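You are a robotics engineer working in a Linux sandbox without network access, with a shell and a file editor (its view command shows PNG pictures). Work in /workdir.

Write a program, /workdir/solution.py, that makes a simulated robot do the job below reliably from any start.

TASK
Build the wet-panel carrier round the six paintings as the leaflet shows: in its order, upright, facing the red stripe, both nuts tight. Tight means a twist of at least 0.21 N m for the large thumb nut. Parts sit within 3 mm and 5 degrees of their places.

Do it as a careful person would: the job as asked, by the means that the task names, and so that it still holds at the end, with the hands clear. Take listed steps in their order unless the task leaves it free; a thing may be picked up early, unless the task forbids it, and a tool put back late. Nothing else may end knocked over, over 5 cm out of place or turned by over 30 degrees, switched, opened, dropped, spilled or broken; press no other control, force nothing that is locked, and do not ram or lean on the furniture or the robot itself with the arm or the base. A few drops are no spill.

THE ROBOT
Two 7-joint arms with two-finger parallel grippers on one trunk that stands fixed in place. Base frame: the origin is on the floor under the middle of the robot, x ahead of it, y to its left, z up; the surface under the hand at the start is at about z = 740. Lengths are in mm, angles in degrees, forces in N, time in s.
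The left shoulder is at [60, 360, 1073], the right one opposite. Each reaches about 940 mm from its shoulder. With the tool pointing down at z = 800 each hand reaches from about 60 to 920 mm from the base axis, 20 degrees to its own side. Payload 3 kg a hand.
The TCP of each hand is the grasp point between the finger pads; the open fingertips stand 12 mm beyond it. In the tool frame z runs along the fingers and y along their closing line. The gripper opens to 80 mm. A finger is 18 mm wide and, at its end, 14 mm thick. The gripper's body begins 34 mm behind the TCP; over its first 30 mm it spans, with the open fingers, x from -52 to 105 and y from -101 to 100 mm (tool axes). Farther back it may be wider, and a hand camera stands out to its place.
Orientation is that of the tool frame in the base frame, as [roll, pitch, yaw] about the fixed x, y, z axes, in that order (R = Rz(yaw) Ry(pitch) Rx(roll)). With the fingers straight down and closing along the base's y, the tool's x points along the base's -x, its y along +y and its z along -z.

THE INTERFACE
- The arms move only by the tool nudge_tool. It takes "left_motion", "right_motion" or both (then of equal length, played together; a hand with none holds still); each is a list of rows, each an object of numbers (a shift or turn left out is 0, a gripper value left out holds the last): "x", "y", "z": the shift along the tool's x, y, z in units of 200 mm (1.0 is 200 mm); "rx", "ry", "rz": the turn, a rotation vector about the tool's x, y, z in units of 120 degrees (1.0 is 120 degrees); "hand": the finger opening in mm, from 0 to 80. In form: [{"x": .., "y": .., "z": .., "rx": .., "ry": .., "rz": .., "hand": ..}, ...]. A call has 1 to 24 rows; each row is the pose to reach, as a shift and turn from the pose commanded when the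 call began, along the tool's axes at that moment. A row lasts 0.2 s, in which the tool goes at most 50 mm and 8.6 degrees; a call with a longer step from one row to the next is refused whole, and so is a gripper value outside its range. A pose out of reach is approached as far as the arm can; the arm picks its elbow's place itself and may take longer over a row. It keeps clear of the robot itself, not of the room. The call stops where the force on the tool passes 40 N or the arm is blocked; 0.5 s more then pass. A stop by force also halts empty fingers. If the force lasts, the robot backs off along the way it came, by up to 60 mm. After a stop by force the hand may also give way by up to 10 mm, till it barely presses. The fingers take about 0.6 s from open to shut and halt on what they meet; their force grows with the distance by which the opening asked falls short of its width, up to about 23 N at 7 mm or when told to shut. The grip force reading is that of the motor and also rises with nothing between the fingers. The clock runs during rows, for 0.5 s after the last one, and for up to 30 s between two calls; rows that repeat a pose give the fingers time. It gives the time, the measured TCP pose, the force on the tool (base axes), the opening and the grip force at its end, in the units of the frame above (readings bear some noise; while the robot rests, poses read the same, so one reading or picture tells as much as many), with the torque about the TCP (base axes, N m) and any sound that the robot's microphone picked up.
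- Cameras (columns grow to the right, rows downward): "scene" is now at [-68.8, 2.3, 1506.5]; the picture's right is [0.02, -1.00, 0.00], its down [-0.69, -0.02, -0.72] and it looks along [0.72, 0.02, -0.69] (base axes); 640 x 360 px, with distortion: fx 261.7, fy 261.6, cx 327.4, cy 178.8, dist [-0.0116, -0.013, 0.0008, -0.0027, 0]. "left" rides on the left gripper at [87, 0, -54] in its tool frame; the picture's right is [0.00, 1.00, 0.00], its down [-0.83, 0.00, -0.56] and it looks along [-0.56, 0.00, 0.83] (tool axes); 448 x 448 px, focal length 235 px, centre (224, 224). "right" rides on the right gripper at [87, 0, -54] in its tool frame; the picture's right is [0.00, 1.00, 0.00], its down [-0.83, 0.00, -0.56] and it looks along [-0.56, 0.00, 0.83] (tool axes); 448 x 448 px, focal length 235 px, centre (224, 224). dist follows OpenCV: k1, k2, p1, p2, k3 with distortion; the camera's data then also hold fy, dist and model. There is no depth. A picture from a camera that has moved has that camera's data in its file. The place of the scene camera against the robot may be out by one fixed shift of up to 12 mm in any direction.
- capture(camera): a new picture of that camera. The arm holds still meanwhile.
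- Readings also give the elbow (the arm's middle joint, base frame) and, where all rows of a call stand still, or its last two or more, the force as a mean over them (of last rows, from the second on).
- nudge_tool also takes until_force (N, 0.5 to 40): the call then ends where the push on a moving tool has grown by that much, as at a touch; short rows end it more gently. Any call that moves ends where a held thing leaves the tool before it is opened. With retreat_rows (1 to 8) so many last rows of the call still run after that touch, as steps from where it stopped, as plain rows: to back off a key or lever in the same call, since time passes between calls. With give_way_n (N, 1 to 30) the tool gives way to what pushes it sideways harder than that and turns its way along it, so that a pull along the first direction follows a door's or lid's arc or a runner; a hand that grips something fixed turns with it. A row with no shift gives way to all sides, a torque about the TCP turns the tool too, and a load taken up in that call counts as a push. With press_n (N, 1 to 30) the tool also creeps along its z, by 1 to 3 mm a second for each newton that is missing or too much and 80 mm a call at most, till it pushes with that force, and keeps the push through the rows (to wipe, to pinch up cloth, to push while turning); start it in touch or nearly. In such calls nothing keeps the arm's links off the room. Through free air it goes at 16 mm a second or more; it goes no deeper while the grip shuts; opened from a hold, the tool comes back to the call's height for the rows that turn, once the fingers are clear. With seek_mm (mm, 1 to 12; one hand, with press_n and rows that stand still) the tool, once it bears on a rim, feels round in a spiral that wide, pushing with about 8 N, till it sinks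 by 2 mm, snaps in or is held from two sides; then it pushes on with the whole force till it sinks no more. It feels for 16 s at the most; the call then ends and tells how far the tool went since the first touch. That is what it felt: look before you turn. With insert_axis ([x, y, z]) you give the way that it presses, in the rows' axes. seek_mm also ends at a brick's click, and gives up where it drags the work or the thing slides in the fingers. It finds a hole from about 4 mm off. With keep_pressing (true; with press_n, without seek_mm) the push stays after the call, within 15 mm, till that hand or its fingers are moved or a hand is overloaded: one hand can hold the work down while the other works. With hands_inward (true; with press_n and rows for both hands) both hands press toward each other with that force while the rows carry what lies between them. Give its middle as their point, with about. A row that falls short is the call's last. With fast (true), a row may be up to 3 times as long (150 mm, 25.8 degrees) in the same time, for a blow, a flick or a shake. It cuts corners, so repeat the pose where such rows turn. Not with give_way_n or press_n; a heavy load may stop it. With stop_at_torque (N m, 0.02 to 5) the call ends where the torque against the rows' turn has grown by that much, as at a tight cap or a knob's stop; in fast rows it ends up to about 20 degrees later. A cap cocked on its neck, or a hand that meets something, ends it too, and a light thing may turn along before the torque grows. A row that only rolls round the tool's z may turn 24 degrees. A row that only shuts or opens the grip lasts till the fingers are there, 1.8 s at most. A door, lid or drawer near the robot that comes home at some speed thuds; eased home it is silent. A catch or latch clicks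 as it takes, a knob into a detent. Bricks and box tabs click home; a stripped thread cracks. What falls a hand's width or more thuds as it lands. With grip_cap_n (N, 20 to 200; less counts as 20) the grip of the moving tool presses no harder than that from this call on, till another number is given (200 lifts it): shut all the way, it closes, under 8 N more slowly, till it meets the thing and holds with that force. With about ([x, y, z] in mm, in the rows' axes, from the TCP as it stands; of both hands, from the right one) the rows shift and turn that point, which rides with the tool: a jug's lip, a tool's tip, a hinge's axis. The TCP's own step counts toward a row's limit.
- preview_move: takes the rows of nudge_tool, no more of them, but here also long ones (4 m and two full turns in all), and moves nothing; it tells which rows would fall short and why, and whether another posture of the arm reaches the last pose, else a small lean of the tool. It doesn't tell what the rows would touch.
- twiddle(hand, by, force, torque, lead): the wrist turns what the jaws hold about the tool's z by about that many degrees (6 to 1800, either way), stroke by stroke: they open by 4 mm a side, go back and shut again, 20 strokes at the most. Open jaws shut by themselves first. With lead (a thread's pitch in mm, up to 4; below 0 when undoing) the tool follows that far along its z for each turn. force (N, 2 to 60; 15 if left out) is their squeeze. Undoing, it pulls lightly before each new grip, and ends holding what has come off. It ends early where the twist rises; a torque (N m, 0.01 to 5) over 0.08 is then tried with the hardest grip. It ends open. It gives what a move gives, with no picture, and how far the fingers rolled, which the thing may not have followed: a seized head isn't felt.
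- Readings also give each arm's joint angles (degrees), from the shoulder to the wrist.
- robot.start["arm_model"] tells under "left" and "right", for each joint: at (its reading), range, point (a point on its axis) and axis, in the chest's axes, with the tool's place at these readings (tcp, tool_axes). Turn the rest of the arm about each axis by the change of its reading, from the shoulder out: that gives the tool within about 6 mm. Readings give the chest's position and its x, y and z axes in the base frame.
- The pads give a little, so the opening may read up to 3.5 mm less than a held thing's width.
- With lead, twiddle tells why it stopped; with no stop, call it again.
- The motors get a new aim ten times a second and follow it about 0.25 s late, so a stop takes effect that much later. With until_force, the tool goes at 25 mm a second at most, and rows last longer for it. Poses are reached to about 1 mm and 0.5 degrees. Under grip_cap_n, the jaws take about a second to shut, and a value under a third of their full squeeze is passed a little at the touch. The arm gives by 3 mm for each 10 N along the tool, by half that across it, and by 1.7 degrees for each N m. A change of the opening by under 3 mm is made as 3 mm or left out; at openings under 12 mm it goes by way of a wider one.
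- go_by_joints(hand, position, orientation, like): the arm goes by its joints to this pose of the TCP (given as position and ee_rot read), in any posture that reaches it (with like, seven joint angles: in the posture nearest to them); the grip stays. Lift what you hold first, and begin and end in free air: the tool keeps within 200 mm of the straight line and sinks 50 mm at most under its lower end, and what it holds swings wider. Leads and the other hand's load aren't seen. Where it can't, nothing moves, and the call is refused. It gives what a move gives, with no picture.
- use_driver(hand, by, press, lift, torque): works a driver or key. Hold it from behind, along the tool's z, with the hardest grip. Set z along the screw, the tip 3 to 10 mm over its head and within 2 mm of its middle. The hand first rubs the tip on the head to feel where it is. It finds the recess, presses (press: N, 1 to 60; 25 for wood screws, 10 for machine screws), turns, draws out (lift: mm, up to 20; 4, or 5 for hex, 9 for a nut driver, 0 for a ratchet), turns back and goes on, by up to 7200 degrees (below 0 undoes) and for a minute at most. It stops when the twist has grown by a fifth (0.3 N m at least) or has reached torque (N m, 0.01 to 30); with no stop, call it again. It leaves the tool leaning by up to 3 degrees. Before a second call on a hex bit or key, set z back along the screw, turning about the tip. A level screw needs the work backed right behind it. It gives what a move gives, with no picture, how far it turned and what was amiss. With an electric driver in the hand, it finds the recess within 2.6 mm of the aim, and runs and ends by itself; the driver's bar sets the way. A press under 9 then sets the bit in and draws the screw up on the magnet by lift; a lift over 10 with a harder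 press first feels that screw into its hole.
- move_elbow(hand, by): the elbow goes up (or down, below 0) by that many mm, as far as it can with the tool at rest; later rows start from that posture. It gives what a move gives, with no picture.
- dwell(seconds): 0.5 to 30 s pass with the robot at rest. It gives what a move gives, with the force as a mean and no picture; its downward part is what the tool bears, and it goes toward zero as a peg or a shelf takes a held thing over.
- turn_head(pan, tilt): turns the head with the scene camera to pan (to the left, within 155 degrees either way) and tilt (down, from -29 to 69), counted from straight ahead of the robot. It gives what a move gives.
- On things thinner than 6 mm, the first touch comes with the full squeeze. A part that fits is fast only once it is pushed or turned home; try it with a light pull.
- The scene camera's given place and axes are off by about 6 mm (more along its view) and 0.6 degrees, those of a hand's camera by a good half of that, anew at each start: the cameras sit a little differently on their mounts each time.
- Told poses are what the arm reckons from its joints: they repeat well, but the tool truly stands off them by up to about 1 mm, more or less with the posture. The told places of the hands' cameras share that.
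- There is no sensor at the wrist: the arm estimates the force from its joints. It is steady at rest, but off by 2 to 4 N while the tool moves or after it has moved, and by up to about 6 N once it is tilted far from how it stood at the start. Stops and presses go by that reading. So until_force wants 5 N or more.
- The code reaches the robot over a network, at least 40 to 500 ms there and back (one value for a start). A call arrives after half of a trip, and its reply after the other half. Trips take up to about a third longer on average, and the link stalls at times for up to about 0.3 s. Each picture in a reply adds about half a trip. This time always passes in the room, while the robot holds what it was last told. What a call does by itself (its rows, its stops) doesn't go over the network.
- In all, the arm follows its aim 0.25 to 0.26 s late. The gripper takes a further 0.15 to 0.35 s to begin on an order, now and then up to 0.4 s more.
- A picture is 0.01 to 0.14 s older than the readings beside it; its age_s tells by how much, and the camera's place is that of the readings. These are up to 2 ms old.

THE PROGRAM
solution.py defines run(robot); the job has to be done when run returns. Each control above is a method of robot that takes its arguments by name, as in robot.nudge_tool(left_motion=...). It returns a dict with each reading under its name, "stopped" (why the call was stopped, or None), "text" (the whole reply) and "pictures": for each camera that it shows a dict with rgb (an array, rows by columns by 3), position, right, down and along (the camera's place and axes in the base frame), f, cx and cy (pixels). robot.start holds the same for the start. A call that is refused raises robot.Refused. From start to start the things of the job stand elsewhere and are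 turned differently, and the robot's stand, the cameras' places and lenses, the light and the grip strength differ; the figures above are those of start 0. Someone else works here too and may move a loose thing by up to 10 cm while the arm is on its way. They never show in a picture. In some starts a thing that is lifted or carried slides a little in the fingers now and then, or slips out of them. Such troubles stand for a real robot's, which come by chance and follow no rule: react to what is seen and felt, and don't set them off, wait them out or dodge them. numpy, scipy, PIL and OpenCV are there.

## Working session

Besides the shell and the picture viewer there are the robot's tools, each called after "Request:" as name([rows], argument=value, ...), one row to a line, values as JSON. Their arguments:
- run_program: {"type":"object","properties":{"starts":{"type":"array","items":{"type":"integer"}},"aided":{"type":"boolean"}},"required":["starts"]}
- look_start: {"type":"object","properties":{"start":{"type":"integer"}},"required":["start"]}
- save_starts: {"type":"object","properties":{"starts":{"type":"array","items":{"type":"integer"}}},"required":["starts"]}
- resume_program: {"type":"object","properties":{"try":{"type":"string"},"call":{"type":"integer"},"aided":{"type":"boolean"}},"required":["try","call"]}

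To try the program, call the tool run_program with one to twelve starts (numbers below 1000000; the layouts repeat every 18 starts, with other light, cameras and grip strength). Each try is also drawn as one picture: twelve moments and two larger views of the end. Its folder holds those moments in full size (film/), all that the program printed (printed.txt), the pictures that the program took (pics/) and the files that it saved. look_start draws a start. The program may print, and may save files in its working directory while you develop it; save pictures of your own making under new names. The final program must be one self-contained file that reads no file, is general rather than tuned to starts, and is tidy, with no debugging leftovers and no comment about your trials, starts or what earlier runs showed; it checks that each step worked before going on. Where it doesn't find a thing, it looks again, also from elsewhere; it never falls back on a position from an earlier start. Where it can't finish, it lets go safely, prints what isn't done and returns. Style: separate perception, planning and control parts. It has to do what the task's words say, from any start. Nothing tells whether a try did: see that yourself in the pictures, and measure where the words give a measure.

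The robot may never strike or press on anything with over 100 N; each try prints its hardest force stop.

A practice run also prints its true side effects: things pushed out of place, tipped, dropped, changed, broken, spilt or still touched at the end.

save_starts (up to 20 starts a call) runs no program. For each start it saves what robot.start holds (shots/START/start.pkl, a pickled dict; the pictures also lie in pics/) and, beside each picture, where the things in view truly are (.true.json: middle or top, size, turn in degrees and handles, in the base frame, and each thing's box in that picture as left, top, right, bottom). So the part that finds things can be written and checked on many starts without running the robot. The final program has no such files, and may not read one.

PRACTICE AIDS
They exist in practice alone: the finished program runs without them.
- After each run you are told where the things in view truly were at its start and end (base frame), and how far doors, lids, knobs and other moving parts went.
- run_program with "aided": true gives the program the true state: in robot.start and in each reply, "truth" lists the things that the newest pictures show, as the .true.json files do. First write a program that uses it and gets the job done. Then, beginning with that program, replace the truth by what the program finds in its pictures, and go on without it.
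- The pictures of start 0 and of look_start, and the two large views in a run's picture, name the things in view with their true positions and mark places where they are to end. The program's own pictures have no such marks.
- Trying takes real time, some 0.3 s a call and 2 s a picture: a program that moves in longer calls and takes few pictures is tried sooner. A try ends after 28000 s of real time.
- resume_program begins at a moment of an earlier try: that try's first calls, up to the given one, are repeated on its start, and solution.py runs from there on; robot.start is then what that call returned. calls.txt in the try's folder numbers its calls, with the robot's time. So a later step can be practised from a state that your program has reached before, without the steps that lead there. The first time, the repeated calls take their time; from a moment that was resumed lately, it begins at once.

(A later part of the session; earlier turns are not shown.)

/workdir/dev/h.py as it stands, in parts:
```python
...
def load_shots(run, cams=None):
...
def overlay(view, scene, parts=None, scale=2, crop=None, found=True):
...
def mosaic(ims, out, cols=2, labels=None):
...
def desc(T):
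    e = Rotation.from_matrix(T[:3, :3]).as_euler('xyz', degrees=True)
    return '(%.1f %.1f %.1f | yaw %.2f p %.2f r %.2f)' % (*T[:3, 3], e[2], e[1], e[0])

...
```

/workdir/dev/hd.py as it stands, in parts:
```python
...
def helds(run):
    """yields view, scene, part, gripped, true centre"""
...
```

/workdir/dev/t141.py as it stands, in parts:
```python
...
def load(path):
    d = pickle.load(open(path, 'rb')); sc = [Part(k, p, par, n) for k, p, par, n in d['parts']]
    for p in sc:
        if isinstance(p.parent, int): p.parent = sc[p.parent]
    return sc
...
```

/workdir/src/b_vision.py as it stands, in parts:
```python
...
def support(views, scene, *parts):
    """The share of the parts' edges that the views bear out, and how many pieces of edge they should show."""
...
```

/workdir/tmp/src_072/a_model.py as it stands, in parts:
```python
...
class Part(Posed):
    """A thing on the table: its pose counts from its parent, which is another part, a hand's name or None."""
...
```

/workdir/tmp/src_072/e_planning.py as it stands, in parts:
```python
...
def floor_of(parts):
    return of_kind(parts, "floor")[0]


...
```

```bash
cd /workdir; cat dev/n.sh; cat dev/sh.py; dev/n.sh 72 237 | cut -c1-200 | grep -n -i -E "wall|floor|trouble" | head -70
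```

```text
#!/bin/bash
# notes of run $1 (start $2), optional grep pattern $3
f=$(ls -d /workdir/runs/$(printf %03d $1)_start$2* | tail -1)
grep '^N' $f/log.txt | sed -e 's/^N //' -e 's/  */ /g' -e 's/np.float64//g' -e 's/\[ /[/g' -e 's/ \]/]/g' | grep -E "${3:-.}"
from h import *
# sh.py run start shots...   (raw pictures)
run=sorted(glob.glob(f'/workdir/runs/{int(sys.argv[1]):03d}_start{sys.argv[2]}*'))[-1]
S=pickle.load(open(run+'/shots.pkl','rb')); want=sys.argv[3:]
pick=[s for s in S if s[0] in want] if '-' not in want[0] else [s for s in S if int(want[0].split('-')[0])<=int(s[0])<=int(want[0].split('-')[1])]
mosaic([np.array(s[2]['pictures'][s[1]]['rgb'])[::-1,::-1] for s in pick],'/workdir/tmp/m1.png',3,[s[0]+s[1] for s in pick])
1:survey [] floor 0.74 rack 0.73 rack 0.59 handle 0.78 bar 0.84 stand 0.81 stand 0.72 nut 0.76 nut 0.74 [np.float32(0.65), np.float32(0.48)] leaflet 0.79
2: [('floor', 631, 11, 9), ('rack', 647, -225, -81), ('rack', 633, 236, -81), ('handle', 471, 300, 88), ('bar', 433, -5, 88), ('stand', 513, -439, 66), ('stand', 589, 406, -77), ('nut', 629, -510, 0), (
3:plan [('handle', [-47, -34, 32]), ('floor', [20, 0, 0])]
12:sight floor base [0.1 -0.3 -0.] own [0.84 160.8] T d[-0.5 0.7 -0.5] yaw 0.0 tilt 0
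13:sight floor base [0.4 -1. 0.3] own [0.87 159.27] T d[-1.1 0.1 -0.5] yaw 0.3 tilt 0
14:== choice wall right 2.3 (90, 2) call 96
15:sight wall base [0.1 -0.1 -0.] own [-0.2 -0. 0. 0. 0. -0.] [0.79 54.27] T d[-0.5 0.2 -0.5] yaw -0.4 tilt 0
16:hold wall k 0 [0.59 0.59] [-0.7 0.4 0.2] T d[0.1 -0.2 0.5] yaw -0.5 tilt 1
17:held wall k 9 [0.55 0.56] [-1. 0.6 0.5] T d[1.4 -0.2 0.7] yaw 0.7 tilt 0
18:over wall [0.2 0.2 -0.4 -0.8 -0.3 0.3] 0.68 base [0.3 -0. 0.] T d[1.2 -0.3 0.7] yaw 0.6 tilt 0
19:hold wall k 0 [0.65 0.65] [0.2 -0.4 -0.3] T d[0.9 0.2 -0.2] yaw 0.8 tilt 1
20:floor [-2.4 0.7 -1.1] 0.67 T d[1.6 -1.6 -0.5] yaw 1.7 tilt 0
21:over wall [0.2 0.1 -0.3 -0.7 -0.3 0.4] 0.66 base [0.7 -0.3 0.3] T d[0.8 0.1 -0.1] yaw 0.7 tilt 1
22:hold wall k 0 [0.59 0.59] [0.2 -0.4 -0.3] T d[0.9 0.6 0.3] yaw 0.3 tilt 1
23:over wall [0.2 0.1 -0.1 -0.7 -0.2 0.4] 0.6 base [0.2 -0.3 -0.2] T d[0.8 0.6 0.5] yaw 0.2 tilt 1
24:lowered wall 8.0 0.2
25:hold wall k 0 [0.63 0.63] [0.2 -0.4 -0.3] T d[0.9 -0. 0.2] yaw 0.1 tilt 0
26:over wall [0.2 0.1 -0.5 -0.7 -0.3 0.4] 0.64 base [0.3 -0. 0.1] T d[0.8 -0.1 0.1] yaw 0.1 tilt 0
27:hold wall k 0 [0.62 0.62] [0.2 -0.4 -0.2] T d[0.8 -0.1 0.1] yaw 0.3 tilt 0
28:over wall [0.2 0.1 -0.2 -0.6 -0.2 0.4] 0.63 base [0.1 -0.3 -0.2] T d[0.7 -0.1 0.3] yaw 0.2 tilt 0
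29:lowered wall 7.2 0.2
30:hold wall k 0 [0.63 0.63] [0.2 -0.4 -0.2] T d[1.3 0.5 0.] yaw 0.7 tilt 1
31:over wall [0.2 0.1 -0.5 -0.7 -0.2 0.4] 0.63 base [0.4 -0.2 0.3] T d[1.2 0.5 -0.1] yaw 0.7 tilt 1
32:hold wall k 0 [0.61 0.61] [0.2 -0.5 -0.3] T d[0.7 0.2 0.4] yaw 0.3 tilt 1
33:over wall [0.2 0.1 -0.2 -0.6 -0.3 0.4] 0.61 base [0. -0.1 -0.2] T d[0.6 0.1 0.6] yaw 0.2 tilt 1
34:lowered wall 7.9 0.1
35:hold wall k 0 [0.67 0.67] [0.2 -0.4 -0.3] T d[0.9 0.2 0.1] yaw 0.7 tilt 1
36:over wall [0.2 0.1 -0.7 -0.6 -0.3 0.4] 0.67 base [0.5 0.1 0.1] T d[0.7 0.2 -0.1] yaw 0.7 tilt 1
37:hold wall k 0 [0.6 0.6] [0.2 -0.5 -0.3] T d[0.6 0.5 0.6] yaw 0.3 tilt 1
38:floor [-1.7 1.1 -1.] 0.6 T d[2.5 -2.1 -0.5] yaw 1.8 tilt 0
39:over wall [0.2 0.1 -0.2 -0.6 -0.3 0.4] 0.6 base [0.2 -0.3 -0.1] T d[0.5 0.4 0.8] yaw 0.2 tilt 1
40:lowered wall 6.7 0.4
41:hold wall k 0 [0.66 0.66] [0.2 -0.5 -0.3] T d[0.8 0.3 0.2] yaw 0.7 tilt 1
42:over wall [0.2 0.1 -0.5 -0.7 -0.3 0.4] 0.66 base [0.2 0. 0.] T d[0.7 0.3 0.1] yaw 0.7 tilt 1
43:hold wall k 0 [0.6 0.6] [0.2 -0.4 -0.2] T d[1. 0.3 0.4] yaw -0.1 tilt 0
44:over wall [0.2 0.1 -0.3 -0.6 -0.3 0.4] 0.6 base [0.2 -0.2 -0.1] T d[0.8 0.3 0.6] yaw -0.1 tilt 0
45:lowered wall 6.9 0.2
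46:hold wall k 0 [0.68 0.68] [0.3 -0.4 -0.2] T d[0.6 0.6 0.4] yaw 0.7 tilt 1
47:over wall [0.2 0.2 -0.5 -0.7 -0.2 0.3] 0.69 base [0.5 -0.1 0.2] T d[0.4 0.6 0.3] yaw 0.6 tilt 1
48:hold wall k 0 [0.6 0.6] [0.3 -0.4 -0.3] T d[0.9 0.1 0.2] yaw 0.3 tilt 1
49:floor [-1.8 1.6 -0.8] 0.65 T d[2.7 -2.3 -0.5] yaw 1.7 tilt 0
50:over wall [0.2 0.1 -0.3 -0.6 -0.2 0.4] 0.6 base [0.2 -0.3 -0.1] T d[0.8 0.1 0.4] yaw 0.2 tilt 1
51:lowered wall 7.1 0.2
52:!!!! trouble the wall doesn't go in ['assemble', 'seat_wall', 'lower_onto']
53:hold wall k 0 [0.63 0.63] [0.2 -0.5 -0.2] T d[0.8 1.1 0.2] yaw 0.6 tilt 1
54:over wall [0.2 0.1 -0.4 -0.6 -0.2 0.4] 0.64 base [0. 0. 0.] T d[0.8 0.9 0.3] yaw 0.6 tilt 1
55:hold wall k 0 [0.62 0.62] [0.3 -0.4 -0.1] T d[0.5 1.1 0.4] yaw 0.6 tilt 1
56:over wall [0.3 0.1 -0.4 -0.6 -0.1 0.3] 0.63 base [0. 0. 0.] T d[0.4 1. 0.5] yaw 0.5 tilt 1
57:hold wall k 0 [0.6 0.6] [0.3 -0.5 -0.] T d[0.4 0.7 0.7] yaw 0.6 tilt 0
58:over wall [0.2 0.1 -0.5 -0.4 -0. 0.2] 0.59 base [0. 0. 0.] T d[0.3 0.6 0.7] yaw 0.6 tilt 0
59:lowered wall 0.8 0.5
60:== choice wall right 2.3 (90, 2) call 197
61:sight wall base [0.9 -0.7 0.3] own [-0.2 0. 0. 0. 0. 0.] [0.79 54.42] T d[-0.4 -0.2 -0.5] yaw 0.3 tilt 0
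62:held wall k 0 [0.43 0.43] [-0.3 1. 0.6] T d[0.3 0.2 -0.2] yaw 0.4 tilt 0
63:hold wall k 0 [0.51 0.51] [-0.7 1.1 0.2] T d[0.8 0.1 0.9] yaw -0.3 tilt 0
64:floor [1.7 -1. 1.1] 0.81 T d[0.7 -1.2 -0.5] yaw 0.8 tilt 0
65:over wall [-0.8 0.1 0.9 -0.3 0.2 0.2] 0.53 base [0.4 -0.1 0.2] T d[0.9 0.1 0.7] yaw -0.2 tilt 0
66:hold wall k 0 [0.57 0.57] [-0.9 1.1 0.] T d[0.5 0.2 0.6] yaw 0.2 tilt 0
67:over wall [-0.8 0.1 1. -0.5 0.1 0.3] 0.59 base [0.2 -0.1 0.] T d[0.3 0.2 0.6] yaw 0.1 tilt 0
68:held wall k 8 [0.36 0.45] [-0.9 1. -0.1] T d[0.2 -0.1 0.4] yaw -0.0 tilt 1
69:over wall [-0.4 0.1 0.2 -0.5 -0.1 0.3] 0.56 base [0.3 -0.2 0.] T d[0.1 -0.1 0.4] yaw 0.0 tilt 1
70:lowered wall 7.1 0.1
71:hold wall k 0 [0.61 0.61] [-0.4 0.2 0.] T d[0.4 0.6 0.3] yaw 0.1 tilt 1
72:over wall [-0.3 0.1 0. -0.6 0.1 0.2] 0.61 base [0.3 0. 0.] T d[0.2 0.6 0.1] yaw 0.0 tilt 1
73:hold wall k 0 [0.59 0.59] [-0.4 0.2 -0.1] T d[1.1 0.1 0.6] yaw 0.1 tilt 1
74:over wall [-0.4 0.1 0.2 -0.6 -0.1 0.3] 0.57 base [0.3 -0.4 0.] T d[1. 0.1 0.7] yaw 0.1 tilt 1
75:lowered wall 6.8 0.5
76:hold wall k 0 [0.58 0.58] [-0.4 0.2 0.] T d[0.7 -0.4 0.6] yaw 0.2 tilt 1
77:over wall [-0.3 0.1 0. -0.6 0. 0.3] 0.59 base [0.3 -0. 0.1] T d[0.5 -0.4 0.4] yaw 0.1 tilt 1
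78:hold wall k 0 [0.6 0.6] [-0.4 0.2 -0.1] T d[0.6 0. 0.7] yaw 0.1 tilt 1
```

```bash
cd /workdir; cat dev/y.py; cat dev/h.py
```

```text
# ---- notes for the whole job
job_run = run
HELDS = []
def true_of(part, tools=None, n=1):
    T = [t for s in SHOTS[-n:] for t in s[2].get('truth') or []]
    if not T: return ''
    W = part.world(tools); lo, hi = part.shape.bounds; c = apply(W, (lo + hi) / 2)
    word = {'nut': 'nut', 'rack': 'slotted', 'stand': 'mortised'}.get(part.kind, part.kind)
    C = [t for t in T if word in t['name']]
    if not C: return 'T none'
    t = min(C, key=lambda t: np.linalg.norm(np.array(t['centre']) - c))
    return 'T d%s yaw %.1f tilt %s' % (np.round(np.array(t['centre']) - c, 1), wrap(t['yaw'] - yaw_of(W), 180), t['tilt'])
def note(tag, *a):
    r = lambda x, n=2: np.round(x, n)
    if tag == 'survey':
        log('N survey', a[0], ' '.join('%s %s' % (d[0], r(max([x[0] for x in d[1]], default=0))) if d[0] not in ('colours', 'details', 'follow', 'site', 'fallen', 'twins') else str([r(x) if not isinstance(x, str) else x for x in d[1:]]) if d[0] in ('details', 'follow') else '' for d in DEBUG)); DEBUG.clear()
        log('N   ', [(p.name, *r([*p.pose[:2, 3], yaw_of(p.pose)], 0).astype(int).tolist()) for p in a[1].parts if p.parent is None], [to_twist(c.pose) for c in a[1].arms.cameras.values()])
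    elif tag == 'sight':
        p, before, V, b = a; log('N sight', p.name, 'base', r(p.base.shift_since(before[0])[[0, 1, 5]], 1), 'own', r(p.shift_since(before[1]), 1) if p is not p.base else '', r(support(V, b.parts, p)), true_of(p))
    elif tag == 'loose':
        if a[1] < .45: log('N loose', a[0].name, r(a[1]))
    elif tag == 'held':
        p, g, ans, b = a; k = int(np.argmax([x[0] for x in ans])); keep = p.pose; p.pose = ans[k][2]
        HELDS.append((len(SHOTS) - 1, p.kind, g, [(q.kind, q.pose, b.parts.index(q.parent) if isinstance(q.parent, Part) else q.parent, q.name) for q in b.parts], {n: c.pose for n, c in b.arms.cameras.items()})); pickle.dump(HELDS, open('helds.pkl', 'wb'))
        log('N held' if k or ans[0][0] < .5 else 'N hold', p.name, 'k', k, r([ans[0][0], ans[k][0]]), r(to_twist(p.pose @ inverse(g))[[0, 2, 4]], 1), true_of(p, b.arms.tools)); p.pose = keep
    elif tag == 'over':
        p, base, before, V, b = a; log('N over', p.name, r(p.shift_since(before[0]), 1), r(support(V, b.parts, p)[0]), 'base', r(base.shift_since(before[1])[[0, 1, 5]], 1), true_of(p, b.arms.tools))
    elif tag == 'floor':
        f, pose, sh = a; d = f.shift_since(pose)[[0, 1, 5]]
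        if sh < .55 or np.abs(d).max() > 1.5: log('N floor', r(d, 1), r(sh), true_of(f))
    elif tag == 'seat':
        log('N seat', a[0].name, [(float(r(s)), r(to_twist(inverse(a[1]) @ P)[[2, 4]], 1).tolist()) for s, P in a[2]])
    elif tag == 'confirm':
        log('N confirm', a[0].name, r(a[1], 1), true_of(a[0]))
    elif tag == 'plan':
        log('N plan', None if a[0] is None else [(c.part.name, r([*(c.goal - c.part.pose)[:2, 3], wrap(yaw_of(c.goal) - yaw_of(c.part.pose))], 0).astype(int).tolist()) for c in a[0]]); DEBUG.clear()
    elif tag == 'choice':
        c, j = a; log('N == choice', c.part.name, c.hand, r(c.cost, 1), c.grip and (c.grip.end, c.grip.cost), 'call', j.arms.robot.n); dump(j.arms, j.parts, 'c%d' % j.arms.robot.n); pickle.dump(j.bench.area, open('area.pkl', 'wb')); pickle.dump(j.bench.front, open('front.pkl', 'wb'))
    elif tag == 'fallen':
        p, found, V, b = a; G = [d[1] for d in DEBUG if d[0] == 'fallen'][-1:] or [[]]; tw = [r(d[1]) for d in DEBUG if d[0] == 'twins'][-1:]; DEBUG[:] = [d for d in DEBUG if d[0] not in ('fallen', 'twins')]
        log('N fallen', p.name, found, 'views', len(V), p.parent and p.parent.kind, r(middle_of(p), 0), 'tilt %.0f' % tilt_of(p.world()), [(round(g.gain), float(r(g.share))) for g in G[0][:2]], tw, true_of(p, n=len(V)))
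    elif tag == 'rescue':
        p, plan, j = a; dump(j.arms, j.parts, 'c%d' % j.arms.robot.n); pickle.dump(j.bench.front, open('front.pkl', 'wb'))
        log('N == rescue', 'call', j.arms.robot.n, type(plan).__name__, plan and (plan.part.name if isinstance(plan, Chore) else (plan.hand, desc(plan.spot)) if isinstance(plan, Carry) else (plan.hand, len(plan.poses), r(apply(plan.poses[-1] @ inverse(plan.poses[0]), middle_of(p)), 0), r(yaw_of(plan.poses[-1] @ inverse(plan.poses[0])), 0))))
    elif tag == 'level':
        log('N level', a[0].name, r(a[1], 1))
    elif tag == 'nutfit':
        n, V, b = a; log('N nutfit', r(n.pose[2, 3], 1), r(support(V, b.parts, n)), true_of(n))
    elif tag == 'stroke':
        log('N stroke', a[0], a[1][2])
    elif tag == 'trouble':
        import traceback; log('N !!!! trouble', a[0], [f.name for f in traceback.extract_tb(a[0].__traceback__)][1:])
    else: log('N', tag, *[x.name if isinstance(x, Part) else r(x, 1) if isinstance(x, (float, np.ndarray)) else x for x in a])
def run(robot):
    try: job_run(Spy(robot))
    finally: save_shots()
"""offline helpers"""
import pickle, glob, os, sys
import numpy as np
_src = ''.join(open(f).read() for f in sorted(glob.glob('/workdir/src/[a-z]_*.py')))
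def note(*a): pass
exec(compile(_src, 'all', 'exec'), globals())
from PIL import Image, ImageDraw
np.set_printoptions(precision=2, suppress=True, linewidth=200)

def tool_from(rd, h):
    T = frame(*rd[h + '_position'], *rd[h + '_ee_rot'][::-1]); return T

def load_shots(run, cams=None):
    cams = cams or {n: Camera(n) for n in ('left', 'right', 'scene')}
    S = pickle.load(open(f'{run}/shots.pkl', 'rb')); V = []
    for tag, cam, rep in S:
        rd = rep.get('readings')
        tools = {h: tool_from(rd, h) if rd else frame(0, 0, 3000) for h in HANDS}
        gaps = {h: rd[h + '_finger_gap'] if rd else 80 for h in HANDS}
        v = View(cams[cam], rep['pictures'][cam], tools, gaps); v.tag = tag; v.truth = rep.get('truth'); V.append(v)
    return V, cams

def scene_from_truth(T):
    kinds = {'carrier floor': 'floor', 'grooved end wall': 'wall', 'plywood guard': 'guard', 'landscape painting': 'painting', 'clamping bar': 'bar', 'carrying handle': 'handle', 'large thumb nut': 'nut'}
    out = []; seen = set()
    for t in T:
        key = (t['name'], tuple(t['centre']))
        if t['name'] not in kinds or key in seen: continue
        seen.add(key); k = kinds[t['name']]
        z = t['foot_top_z'][0] + (TENON if k == 'wall' else 0)
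        p = Part(k, frame(t['centre'][0], t['centre'][1], z, t['yaw'])); out.append(p)
        if k == 'wall': out.append(Part('stand', frame(t['centre'][0], t['centre'][1], TABLE, t['yaw'])))
        if k == 'guard': out.append(Part('rack', p.pose @ frame(0, -SLOT_Y[0], -SLOT_FLOOR)))
    return out

def overlay(view, scene, parts=None, scale=2, crop=None, found=True):
    im = np.clip(view.rgb, 0, 255).astype(np.uint8).copy()
    edge = cv2.Canny((view.free * 255).astype(np.uint8), 50, 100) > 0
    im[edge] = (255, 0, 255)
    im = cv2.resize(im, None, fx=scale, fy=scale, interpolation=cv2.INTER_CUBIC)
    parts = scene if parts is None else parts
    if parts:
        e = Edges(view, parts, scene, 3)
        if len(e.pixel):
            f, s = e.nearest(np.zeros(len(e.pixel)), 1.0)
            for p, n, ff, ss, w in zip(e.pixel, e.normal, f, s, e.weight):
                t = np.array([n[1], -n[0]]) * 2.0
                ok = ss > 0.4 and abs(ff) < 0.9
                col = (0, 255, 0) if ok else (255, 0, 0) if ss > 0.4 else (0, 0, 255)
                if w <= 0.151: col = (0, 255, 255)
                a, b = ((p - t + .5) * scale - .5) * 16, ((p + t + .5) * scale - .5) * 16
                cv2.line(im, tuple(a.astype(int).tolist()), tuple(b.astype(int).tolist()), col, 1, cv2.LINE_AA, 4)
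    if view.camera.name != 'scene': im = im[::-1, ::-1]
    if crop: im = im[crop[1] * scale:crop[3] * scale, crop[0] * scale:crop[2] * scale]
    return np.ascontiguousarray(im)

def mosaic(ims, out, cols=2, labels=None):
    h = max(i.shape[0] for i in ims); w = max(i.shape[1] for i in ims)
    M = np.zeros((h * ((len(ims) + cols - 1) // cols), w * cols, 3), np.uint8)
    for j, i in enumerate(ims):
        i = np.ascontiguousarray(i)
        if labels: cv2.putText(i, str(labels[j]), (4, 14), cv2.FONT_HERSHEY_SIMPLEX, 0.5, (255, 255, 0), 1, cv2.LINE_AA)
        M[h * (j // cols):h * (j // cols) + i.shape[0], w * (j % cols):w * (j % cols) + i.shape[1]] = i
    Image.fromarray(M).save(out)

def desc(T):
    e = Rotation.from_matrix(T[:3, :3]).as_euler('xyz', degrees=True)
    return '(%.1f %.1f %.1f | yaw %.2f p %.2f r %.2f)' % (*T[:3, 3], e[2], e[1], e[0])

def edge_report(views, scene, part, select, axis, tol=2.5, label=''):
    """least-squares offset (mm) along a local axis of the pieces chosen by select(local points, normals)"""
    A = []; B = []
    for v in views:
        e = Edges(v, [part], scene, 8)
        if not len(e.pixel): continue
        f, s = e.nearest(np.zeros(len(e.pixel)), tol)
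        J = e.jacobian(e.misfit()[1], part)[:, :3]
        ax = axis(e.local) if callable(axis) else np.array(axis, float)
        j = (J * ax).sum(1)
        m = select(e.local) & (s > 0.5) & (e.weight > 0.16) & (abs(j) > 0.5 * np.linalg.norm(J, axis=1))
        A += list(j[m]); B += list(f[m])
    A = np.array(A); B = np.array(B)
    if len(A): print('%-22s n=%3d median %.2f  iqr %.2f' % (label, len(A), np.median(B / A), np.subtract(*np.percentile(B / A, [75, 25]))))
    else: print(label, 'none')

def truth_scene(start):
    from truth import things
    return scene_from_truth(things(start % 18))

def load_state(path, cams):
    d = pickle.load(open(path, 'rb')); sc = [Part(k, p, par, n) for k, p, par, n in d['parts']]
    for p in sc:
        if isinstance(p.parent, int): p.parent = sc[p.parent]
    for k, p in d['cams'].items(): cams[k].pose = p
    return sc

def plan_view(scene, extra=(), k=0.33, title=''):
    """top view; x up, y left"""
    im = np.full((int(800 * k), int(1400 * k), 3), 255, np.uint8)
    px = lambda P: np.c_[(740 - P[:, 1]) * k, (1080 - P[:, 0]) * k]
    col = dict(floor=(200, 120, 0), wall=(150, 80, 0), guard=(200, 160, 60), painting=(0, 0, 255), bar=(0, 160, 0), handle=(0, 0, 0), nut=(255, 0, 0), stand=(160, 160, 160), rack=(160, 160, 160), leaflet=(200, 0, 200))
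    def draw(pose, boxes, c):
        for b in boxes: cv2.polylines(im, [cv2.convexHull((px(apply(pose, box_corners(b))) * 8).astype(np.int32))], True, c, 1, cv2.LINE_AA, 3)
    for h in HANDS: cv2.circle(im, tuple(px(shoulder(h)[None])[0].astype(int).tolist()), int(800 * k), (200, 220, 255), 1)
    for p in scene:
        draw(p.world(), p.shape.hull, col[p.kind])
        if p.kind == 'floor': draw(p.world(), [np.array([(-60, -80, 0), (60, -76, 1.)])], (255, 0, 0))
    for pose, boxes, c in extra: draw(pose, boxes, c)
    cv2.putText(im, title, (4, 14), cv2.FONT_HERSHEY_SIMPLEX, 0.45, (0, 0, 0), 1, cv2.LINE_AA)
    im[-1] = im[:, -1] = 128
    return im

def survey_run(i): return f'/workdir/runs/{33 if i < 9 else 34:03d}_start{i}'

def calibrated(i):
    V,cams=load_shots(survey_run(i))
    for n,p in pickle.load(open(f'/workdir/tmp/cal{i}.pkl','rb')).items(): cams[n].pose=p
    return V,cams,truth_scene(i)

def scene(i):
    """true layout with parents and names"""
    sc=truth_scene(i)
    for p,n in zip([p for p in sc if p.kind=='painting'],('purple','blue','green','yellow','orange','red')): p.name=n+' painting'
    for p in sc:
        for kinds,base in ((('wall',),'stand'),(('guard','painting'),'rack')):
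            if p.kind in kinds: p.attach(min([b for b in sc if b.kind==base],key=lambda b:np.linalg.norm(b.pose[:3,3]-p.pose[:3,3])))
    sc.append(Part('leaflet',frame(990,117,TABLE,-86) if i==11 else pickle.load(open(f'/workdir/tmp/leaf{i}.pkl','rb'))))
    return sc

def _attach(self, parent, tools=None):
    pose = self.world(tools); self.parent, self.pose = parent, np.eye(4); self.pose = inverse(self.world(tools)) @ pose
Part.attach = _attach

def clean_views(run, calls, gaps=None, cams=None):
    """views of a clean run, by call number; the other hand counts as parked"""
    import json
    run = '/workdir/runs/' + run
    cams = cams or {n: Camera(n) for n in HANDS}
    caps = [int(l.split()[0]) for l in open(run + '/calls.txt') if 'capture' in l]
    F = sorted([f for f in glob.glob(run + '/pics/*.png') if not f.split('/')[-1].startswith('000')], key=lambda f: int(f.split('/')[-1].split('_')[0]))
    M = dict(zip(caps, F)); V = []
    for k, c in enumerate(caps[:calls] if isinstance(calls, int) else calls):
        pic = json.load(open(M[c][:-3] + 'json')); pic['rgb'] = np.array(Image.open(M[c]).convert('RGB'))
        g = gaps[k] if gaps else 80
        V.append(View(cams[M[c].split('_')[-1][:-4]], pic, dict(PARK), {h: g for h in HANDS}))
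    return V, cams

def assembled(pose, nuts=1):
    fl = Part('floor', pose); sc = [fl]
    for name, places in LEAFLET:
        kind = name.split()[-1]
        for seats in places[:nuts if kind == 'nut' else 9]: sc.append(Part(kind, seats[0], fl, name))
    return sc
```

```bash
cd /workdir/dev; cat > t160.py <<'E'
from h import *
run=sorted(glob.glob('/workdir/runs/072_start237*'))[-1]
H=pickle.load(open(run+'/helds.pkl','rb')); V,cams=load_shots(run)
def state(h):
    i,kind,g,ps,cp=h
    sc=[Part(k,p,par,n) for k,p,par,n in ps]
    for p in sc:
        if isinstance(p.parent,int): p.parent=sc[p.parent]
    for k,p in cp.items(): cams[k].pose=p
    return V[i],sc
print([(j,h[0],h[1]) for j,h in enumerate(H[:24])])
ims=[]
for j in (3,4):
    v,sc=state(H[j]); fl=floor_of(sc)
    t=[t for t in v.truth if 'floor' in t['name']][0]
    print(desc(fl.pose),t['centre'],t['yaw'], support([v],sc,fl))
    ims.append(overlay(v,sc,[fl]+[p for p in sc if p.held]))
mosaic(ims,'/workdir/tmp/m1.png',2)
E
python t160.py
```

```text
[(0, 14, 'handle'), (1, 15, 'handle'), (2, 16, 'handle'), (3, 17, 'handle'), (4, 22, 'wall'), (5, 23, 'wall'), (6, 24, 'wall'), (7, 25, 'wall'), (8, 26, 'wall'), (9, 27, 'wall'), (10, 28, 'wall'), (11, 29, 'wall'), (12, 30, 'wall'), (13, 31, 'wall'), (14, 32, 'wall'), (15, 33, 'wall'), (16, 34, 'wall'), (17, 35, 'wall'), (18, 36, 'wall'), (19, 37, 'wall'), (20, 38, 'wall'), (21, 40, 'wall'), (22, 41, 'wall'), (23, 42, 'wall')]
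(631.4 10.6 740.0 | yaw 9.00 p 0.00 r 0.00) [631.0, 11.0, 816.0] 9.0 (0.0, 0.0)
(652.1 10.9 740.0 | yaw 8.70 p 0.00 r 0.00) [651.0, 11.0, 816.0] 9.0 (0.0, 0.0)
```

View /workdir/tmp/m1.png

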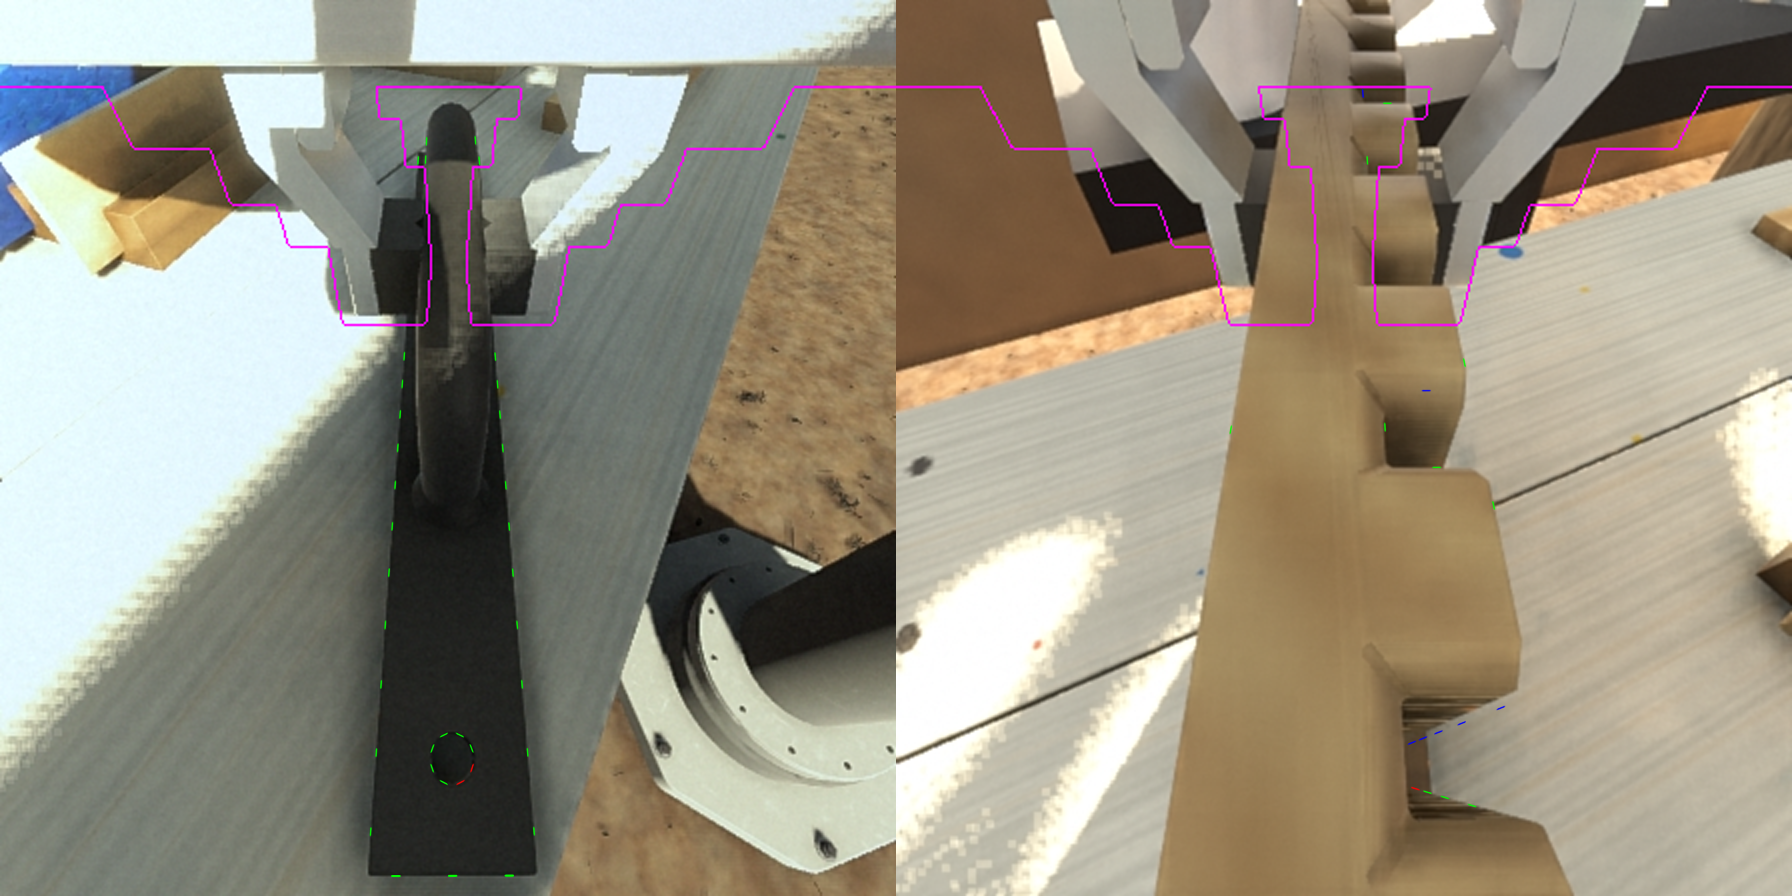

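```bash
cd /workdir/dev; sed -i 's/for j in (3,4)/for j in (6,7)/; s/if p.held\]))/if p.held],scale=2,crop=(40,120,400,448)))/' t160.py; python t160.py | tail -2
```

```text
(651.9 12.3 740.0 | yaw 8.40 p 0.00 r 0.00) [651.0, 11.0, 816.0] 9.0 (np.float64(0.4769796052846775), np.float64(26.0))
(650.2 12.4 740.0 | yaw 7.58 p 0.00 r 0.00) [651.0, 11.0, 816.0] 9.0 (np.float64(0.7611240307991519), np.float64(24.0))
```

View /workdir/tmp/m1.png

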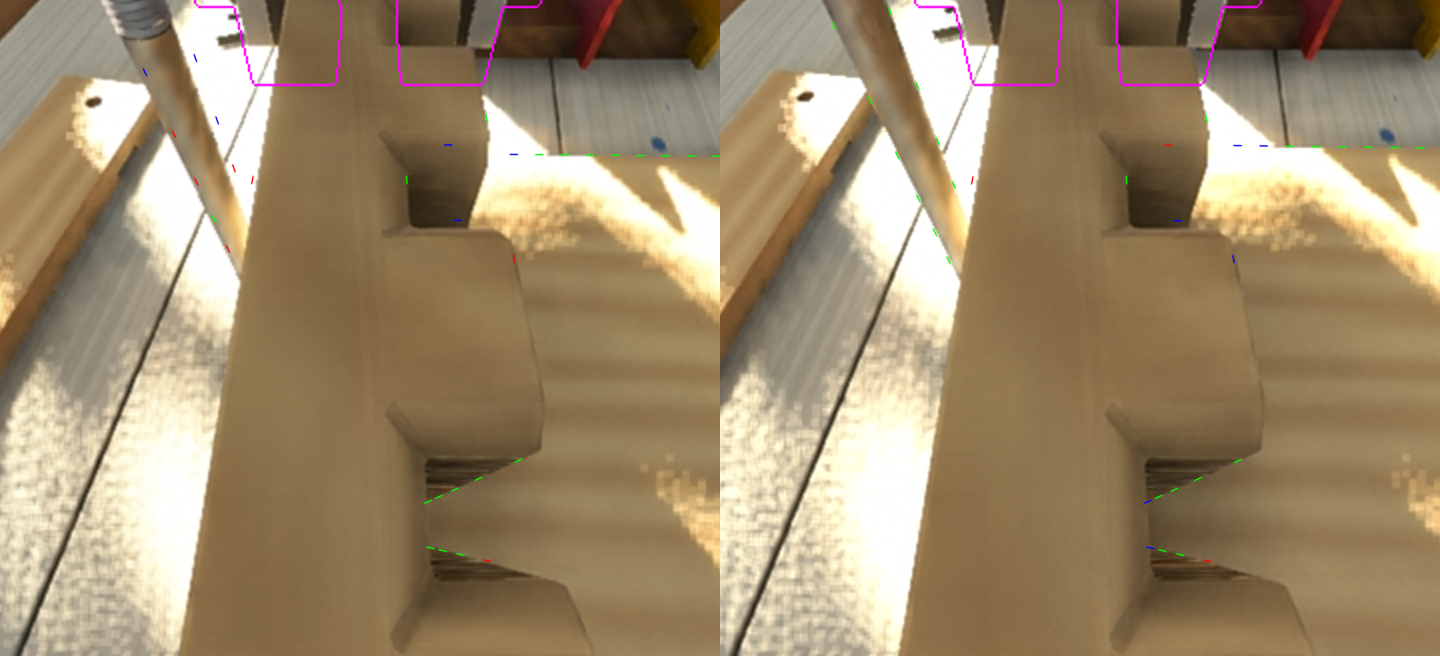

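```bash
cd /workdir; dev/n.sh 72 237 "lowered wall|trouble|choice wall|^floor|survey|sight floor" | cut -c1-110 | tail -n +14 | head -30; for d in runs/07[12]_*; do echo -n "$(basename $d | cut -c10-): "; grep -E '^N (lowered|== choice) (wall|bar|handle)' $d/log.txt | awk '{ if ($2=="==") printf " |%s", substr($4,1,1); else printf " %.0f", $4 }'; echo; done
```

```text
!!!! trouble the wall doesn't go in ['assemble', 'seat_wall', 'lower_onto']
lowered wall 0.8 0.5
== choice wall right 2.3 (90, 2) call 197
floor [1.7 -1. 1.1] 0.81 T d[0.7 -1.2 -0.5] yaw 0.8 tilt 0
lowered wall 7.1 0.1
lowered wall 6.8 0.5
lowered wall 7.7 0.3
lowered wall 8.3 0.1
floor [1.8 -0.8 1.3] 0.78 T d[1.3 -0.5 -0.5] yaw 1.1 tilt 0
lowered wall 6.9 0.3
floor [-1.5 1.7 -0.7] 0.68 T d[2.6 -1.4 -0.5] yaw 1.6 tilt 0
lowered wall 6.8 0.3
!!!! trouble the wall doesn't go in ['assemble', 'seat_wall', 'lower_onto']
lowered wall -0.2 0.3
survey [] ['floor', (0.73)] ['rack', (0.79)] ['rack', (0.77)] ['handle', (0.85)] ['bar', (0.85)] ['stand', (0.
== choice wall right 2.3 (90, 2) call 351
floor [-1.6 0.6 -0.8] 0.65 T d[2.5 -0.7 -0.5] yaw 1.6 tilt 0
lowered wall 7.3 0.3
floor [-1.6 1. -0.8] 0.62 T d[2.7 -1. -0.5] yaw 1.8 tilt 0
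lowered wall 7.3 0.2
lowered wall 8.3 0.3
floor [-1.5 1.4 -0.6] 0.62 T d[3. -1.3 -0.5] yaw 2.0 tilt 0
lowered wall 6.6 0.2
floor [-1.6 0.9 -0.8] 0.62 T d[2.6 -0.9 -0.5] yaw 1.8 tilt 0
lowered wall 6.7 0.3
lowered wall 0.1 0.2
== choice wall left 2.3 (90, 2) call 431
lowered wall 0.7 0.2
209:  -0 |w -0 |w -0 |b 0 |h -0
221:  |w -0 |w -0 |b -0 |h 0
222:  |w 0 |w 7 -0 |b -1 |h -0
223:  -0 0 |w 4 -1 |w -0 |b -0 |h -0
224:  -3 0 |w 0 |w -0 |b -1 |h 0
225:  |w -1 |w 5 1 |b 0 |h 0
226:  -0 |w 7 6 6 -0 |w 1 |b 0 |h 1
227: 
228:  0 |w -0 |w -0 |b |b |b 0 |h 0
229:  -3 |w 1 |w 7 0 |b 0 |h 0
230:  |w 0 |w -0 |b -0 |h -0
231:  |w -0 |w -1 |b -0 |h 0
227:  0 |w |w |w 7 9 6 1 |w 0 |b 1 |h |h -0
232:  |w 8 9 9 8 8 9 9 9 9 8 9 9 |w -0 |w -1 |b 0 |h 0
233:  |w -0 |w 0 |b -0 |h 1
234:  0 |w 0 |w -1 |b -0 |h 0
235:  |w -1 |w -0 |b -0 |h -0
236:  -0 |w -0 |w 1 |b -0 |h 0
237:  -0 |w 8 7 8 7 7 7 1 |w 7 7 8 8 7 7 -0 |w 7 7 8 7 7 0 |w 1 |b 0 |h -0
238:  0 |w 0 |w -0 |b 1 |h -1
239:  |w -0 |w 9 8 2 |b |b |b |b |b |b
240:  |w -0 |w |w -1 |b |b -0 |h -0
241:  0 -0 |w -0 |w 0 |b -0 |h 0
242:  -0 -0 |w 0 |w -0 |b -0 |h -0
```

```bash
cd /workdir; dev/n.sh 72 233 | cut -c1-170 | grep -n -B6 -A3 "trouble" | grep -v "^--" | cut -c1-150 | head -70; grep -i -E "force|thud|drop|knock" runs/072_start233/printed.txt | tail -5 | cut -c1-300
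```

```text
34-perch [618.4 636.2] -121.2
35-sight guard base [-0.4 0.7 0.] own [-0.3 0.1 0. 1.1 0. -0.1] [0.92 29.92] T d[-0.9 -1. 0.] yaw 0.3 tilt 0
36-hold guard k 0 [0.9 0.9] [0. 0. 0.] T d[-0.7 -1.2 0.8] yaw 0.4 tilt 0
37-hold guard k 0 [0.78 0.78] [-0. 0. -0.] T d[-1.6 -1.7 -4.8] yaw 0.2 tilt 4
38-held guard k 1 [0.45 0.53] [-1.4 -0.5 -0.] T d[0.4 -0.7 -15.8] yaw 0.1 tilt 0
39-held guard k 0 [0.14 0.14] [0. -0. 0.] T d[-109.5 -191.3 -152.6] yaw 52.3 tilt 0
40:!!!! trouble the guard doesn't show in the fingers ['assemble', 'seat_panel', 'refit', 'fit_held']
41-held guard k 0 [0.48 0.48] [0. 0. -0.] T d[-1.6 -1.5 -34.] yaw 0.4 tilt 0
42-fallen guard True views 12 None [600. 646. 742.] tilt 84 [(53, 0.93), (41, 0.81)] [array([0.05, 0.12, -0.17, -0.12])] T d[0. -0.1 -0.1] yaw 0.1 til
43-survey [] ['floor', (0.7)] ['rack', (0.82)] ['rack', (0.75)] ['handle', (0.86)] ['bar', (0.85)] ['stand', (0.95)] ['stand', (0.9)] ['nut', (0.84)] 
193-lowered handle 0.6 0.5
194-seat handle [(0.88, [-1.2, -0.3]), (0.8, [-0.9, -0.3]), (0.32, [22.4, -4.2])]
195-confirm handle -0.5 T d[-0.9 -0.9 1.3] yaw -0.2 tilt 0
196-== choice nut left 0.3 (0, 0) call 698
197-sight nut base [0.5 0.2 0.] own [0.82 21.11] T d[0.6 -0.4 0.] yaw -18.0 tilt 0
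198-held nut k 3 [0. 0.14] [0.1 9. 0.] T d[1.2 17.6 -3.2] yaw -8.1 tilt 0
199:!!!! trouble the nut doesn't show in the fingers ['assemble', 'take', 'refit', 'fit_held']
200-survey [] ['stand', (0.84)] ['floor', (0.68)] ['rack', (0.9)] ['rack', (0.83)] ['stand', (0.94)] ['stand', (0.91)] ['nut', (0.43)] ['nut', (0.85)]
201- [('floor', 692, 55, -143), ('rack', 683, 358, -106), ('rack', 695, -182, -91), ('stand', 752, 509, -113), ('stand', 614, -326, 86), ('nut', 422, 
202-fallen nut True views 4 None [422. 198. 747.] tilt 0 [(32, 0.85), (32, 0.85)] [] T d[-0.3 -0.3 -0.] yaw -8.2 tilt 0
```

```bash
cd /workdir; dev/n.sh 72 233 | sed -n '30,50p' | cut -c1-170; cat runs/072_start233/printed.txt | grep -v '^N' | head -20 | cut -c1-200; grep -n -i "stop" runs/072_start233/calls.txt | head; grep -i -E "stopped" runs/072_start233/log.txt | grep -v -i "touch\|grown" | cut -c1-220 | head
```

```text
lowered wall 0.2 0.1
seat wall [(0.47, [-1.5, 0.1]), (0.23, [17.5, -1.0]), (0.19, [30.5, -2.9])]
confirm wall -1.5 T d[-0.4 -0.4 -0.5] yaw 0.3 tilt 0
== choice guard left 3.2 (0, 1.5) call 146
perch [618.4 636.2] -121.2
sight guard base [-0.4 0.7 0.] own [-0.3 0.1 0. 1.1 0. -0.1] [0.92 29.92] T d[-0.9 -1. 0.] yaw 0.3 tilt 0
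hold guard k 0 [0.9 0.9] [0. 0. 0.] T d[-0.7 -1.2 0.8] yaw 0.4 tilt 0
hold guard k 0 [0.78 0.78] [-0. 0. -0.] T d[-1.6 -1.7 -4.8] yaw 0.2 tilt 4
held guard k 1 [0.45 0.53] [-1.4 -0.5 -0.] T d[0.4 -0.7 -15.8] yaw 0.1 tilt 0
held guard k 0 [0.14 0.14] [0. -0. 0.] T d[-109.5 -191.3 -152.6] yaw 52.3 tilt 0
!!!! trouble the guard doesn't show in the fingers ['assemble', 'seat_panel', 'refit', 'fit_held']
held guard k 0 [0.48 0.48] [0. 0. -0.] T d[-1.6 -1.5 -34.] yaw 0.4 tilt 0
fallen guard True views 12 None [600. 646. 742.] tilt 84 [(53, 0.93), (41, 0.81)] [array([0.05, 0.12, -0.17, -0.12])] T d[0. -0.1 -0.1] yaw 0.1 tilt 90
survey [] ['floor', (0.7)] ['rack', (0.82)] ['rack', (0.75)] ['handle', (0.86)] ['bar', (0.85)] ['stand', (0.95)] ['stand', (0.9)] ['nut', (0.84)] ['nut', (0.8)]
 [('floor', 692, 55, -143), ('rack', 682, 358, -106), ('guard', 585, 655, -121), ('rack', 695, -182, -91), ('handle', 495, 377, 69), ('bar', 501, 82, 97), ('stand', 752, 
fallen guard True views 4 None [600. 646. 742.] tilt 90 [(87, 0.91), (87, 0.91)] [array([-0.07, -0.07, 0.07, -0.05])] T d[-0.1 0.4 -0.] yaw 0.2 tilt 90
== rescue call 255 Carry ('left', '(422.91 633.21 742.00 | yaw 0.00 p 0.00 r -90.00)')
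fallen guard True views 4 None [423. 652. 742.] tilt 90 [(78, 0.87), (78, 0.87)] [array([-0.07, 0.05, -0.05, -0.05])] T d[-0.1 -0.7 -0.] yaw -0.1 tilt 90
== rescue call 285 Carry ('left', '(468.41 651.21 740.00 | yaw 180.00 p 0.00 r 0.00)')
fallen guard True views 4 None [469. 651. 758.] tilt 0 [(180, 0.91), (150, 0.91)] [array([1.06, 0.94, -1.06, -1.06])] T d[0.4 -0.4 -0.] yaw -0.1 tilt 180
== choice guard left 0.3 (180, 0) call 317
Trouble: the guard doesn't show in the fingers
Trouble: the left hand fell short
Trouble: the nut doesn't show in the fingers
The carrier is built and both nuts are tight.
  #136 nudge l 7 {'until_force': 7.0} [775.7, 72.8, 850.1] [179.8, -0.6, 126.8] F [-0.4, 1.0, -0.3] M [-0.27, -0.13, 0.0] gap 16.0 q [ 21  57   2  63  -2  61 -30] t 211.1 stopped in row 6 (left hand): the force on the to
      stopped in row 6 (left hand): the force on the tool changed by as much as was asked; the commanded pose now lies on the row's line, as far along as the tool got
  #138 nudge l 4 {'until_force': 7.0} [775.5, 73.1, 849.0] [179.8, -0.6, 126.8] F [-0.7, -0.1, -0.6] M [-0.17, -0.15, 0.16] gap 16.0 q [ 21  57   2  63  -2  61 -30] t 213.4 stopped in row 4 (left hand): the force on the 
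      stopped in row 4 (left hand): the force on the tool changed by as much as was asked; the commanded pose now lies on the row's line, as far along as the tool got
  #163 nudge l 14 {'until_force': 6.0} [578.9, 570.7, 773.0] [179.9, -55.2, 58.8] F [-0.9, 0.5, 2.3] M [0.27, -0.42, 0.12] gap 3.4 q [ -15   33   -1  128 -124   42  -19] t 247.7 stopped in row 14 (left hand): the force o
      stopped in row 14 (left hand): the force on the tool changed by as much as was asked; the commanded pose now lies on the row's line, as far along as the tool got
  #168 nudge l 1  [622.0, 642.5, 762.8] [-179.9, -20.0, 58.8] F [0.6, 0.2, 0.8] M [-0.04, -0.22, 0.07] gap 4.0 q [-39  41  10 112 -61  17 -96] t 254.4 stopped in row 1 (left hand): the force on the tool passed its limit 
      stopped in row 1 (left hand): the force on the tool passed its limit at 40 N (the readings are from after the stop); the commanded pose is now the measured one
  #183 nudge l 13 {'until_force': 8.0} [624.0, 643.7, 790.5] [179.8, -20.2, 59.0] F [-1.4, -0.5, 3.2] M [-0.13, -0.36, 0.11] gap 4.0 q [ -21   37   -8  117  -33   11 -116] t 273.7 stopped in row 3 (left hand): the force 
      stopped in row 3 (left hand): the force on the tool changed by as much as was asked; the commanded pose now lies on the row's line, as far along as the tool got
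```

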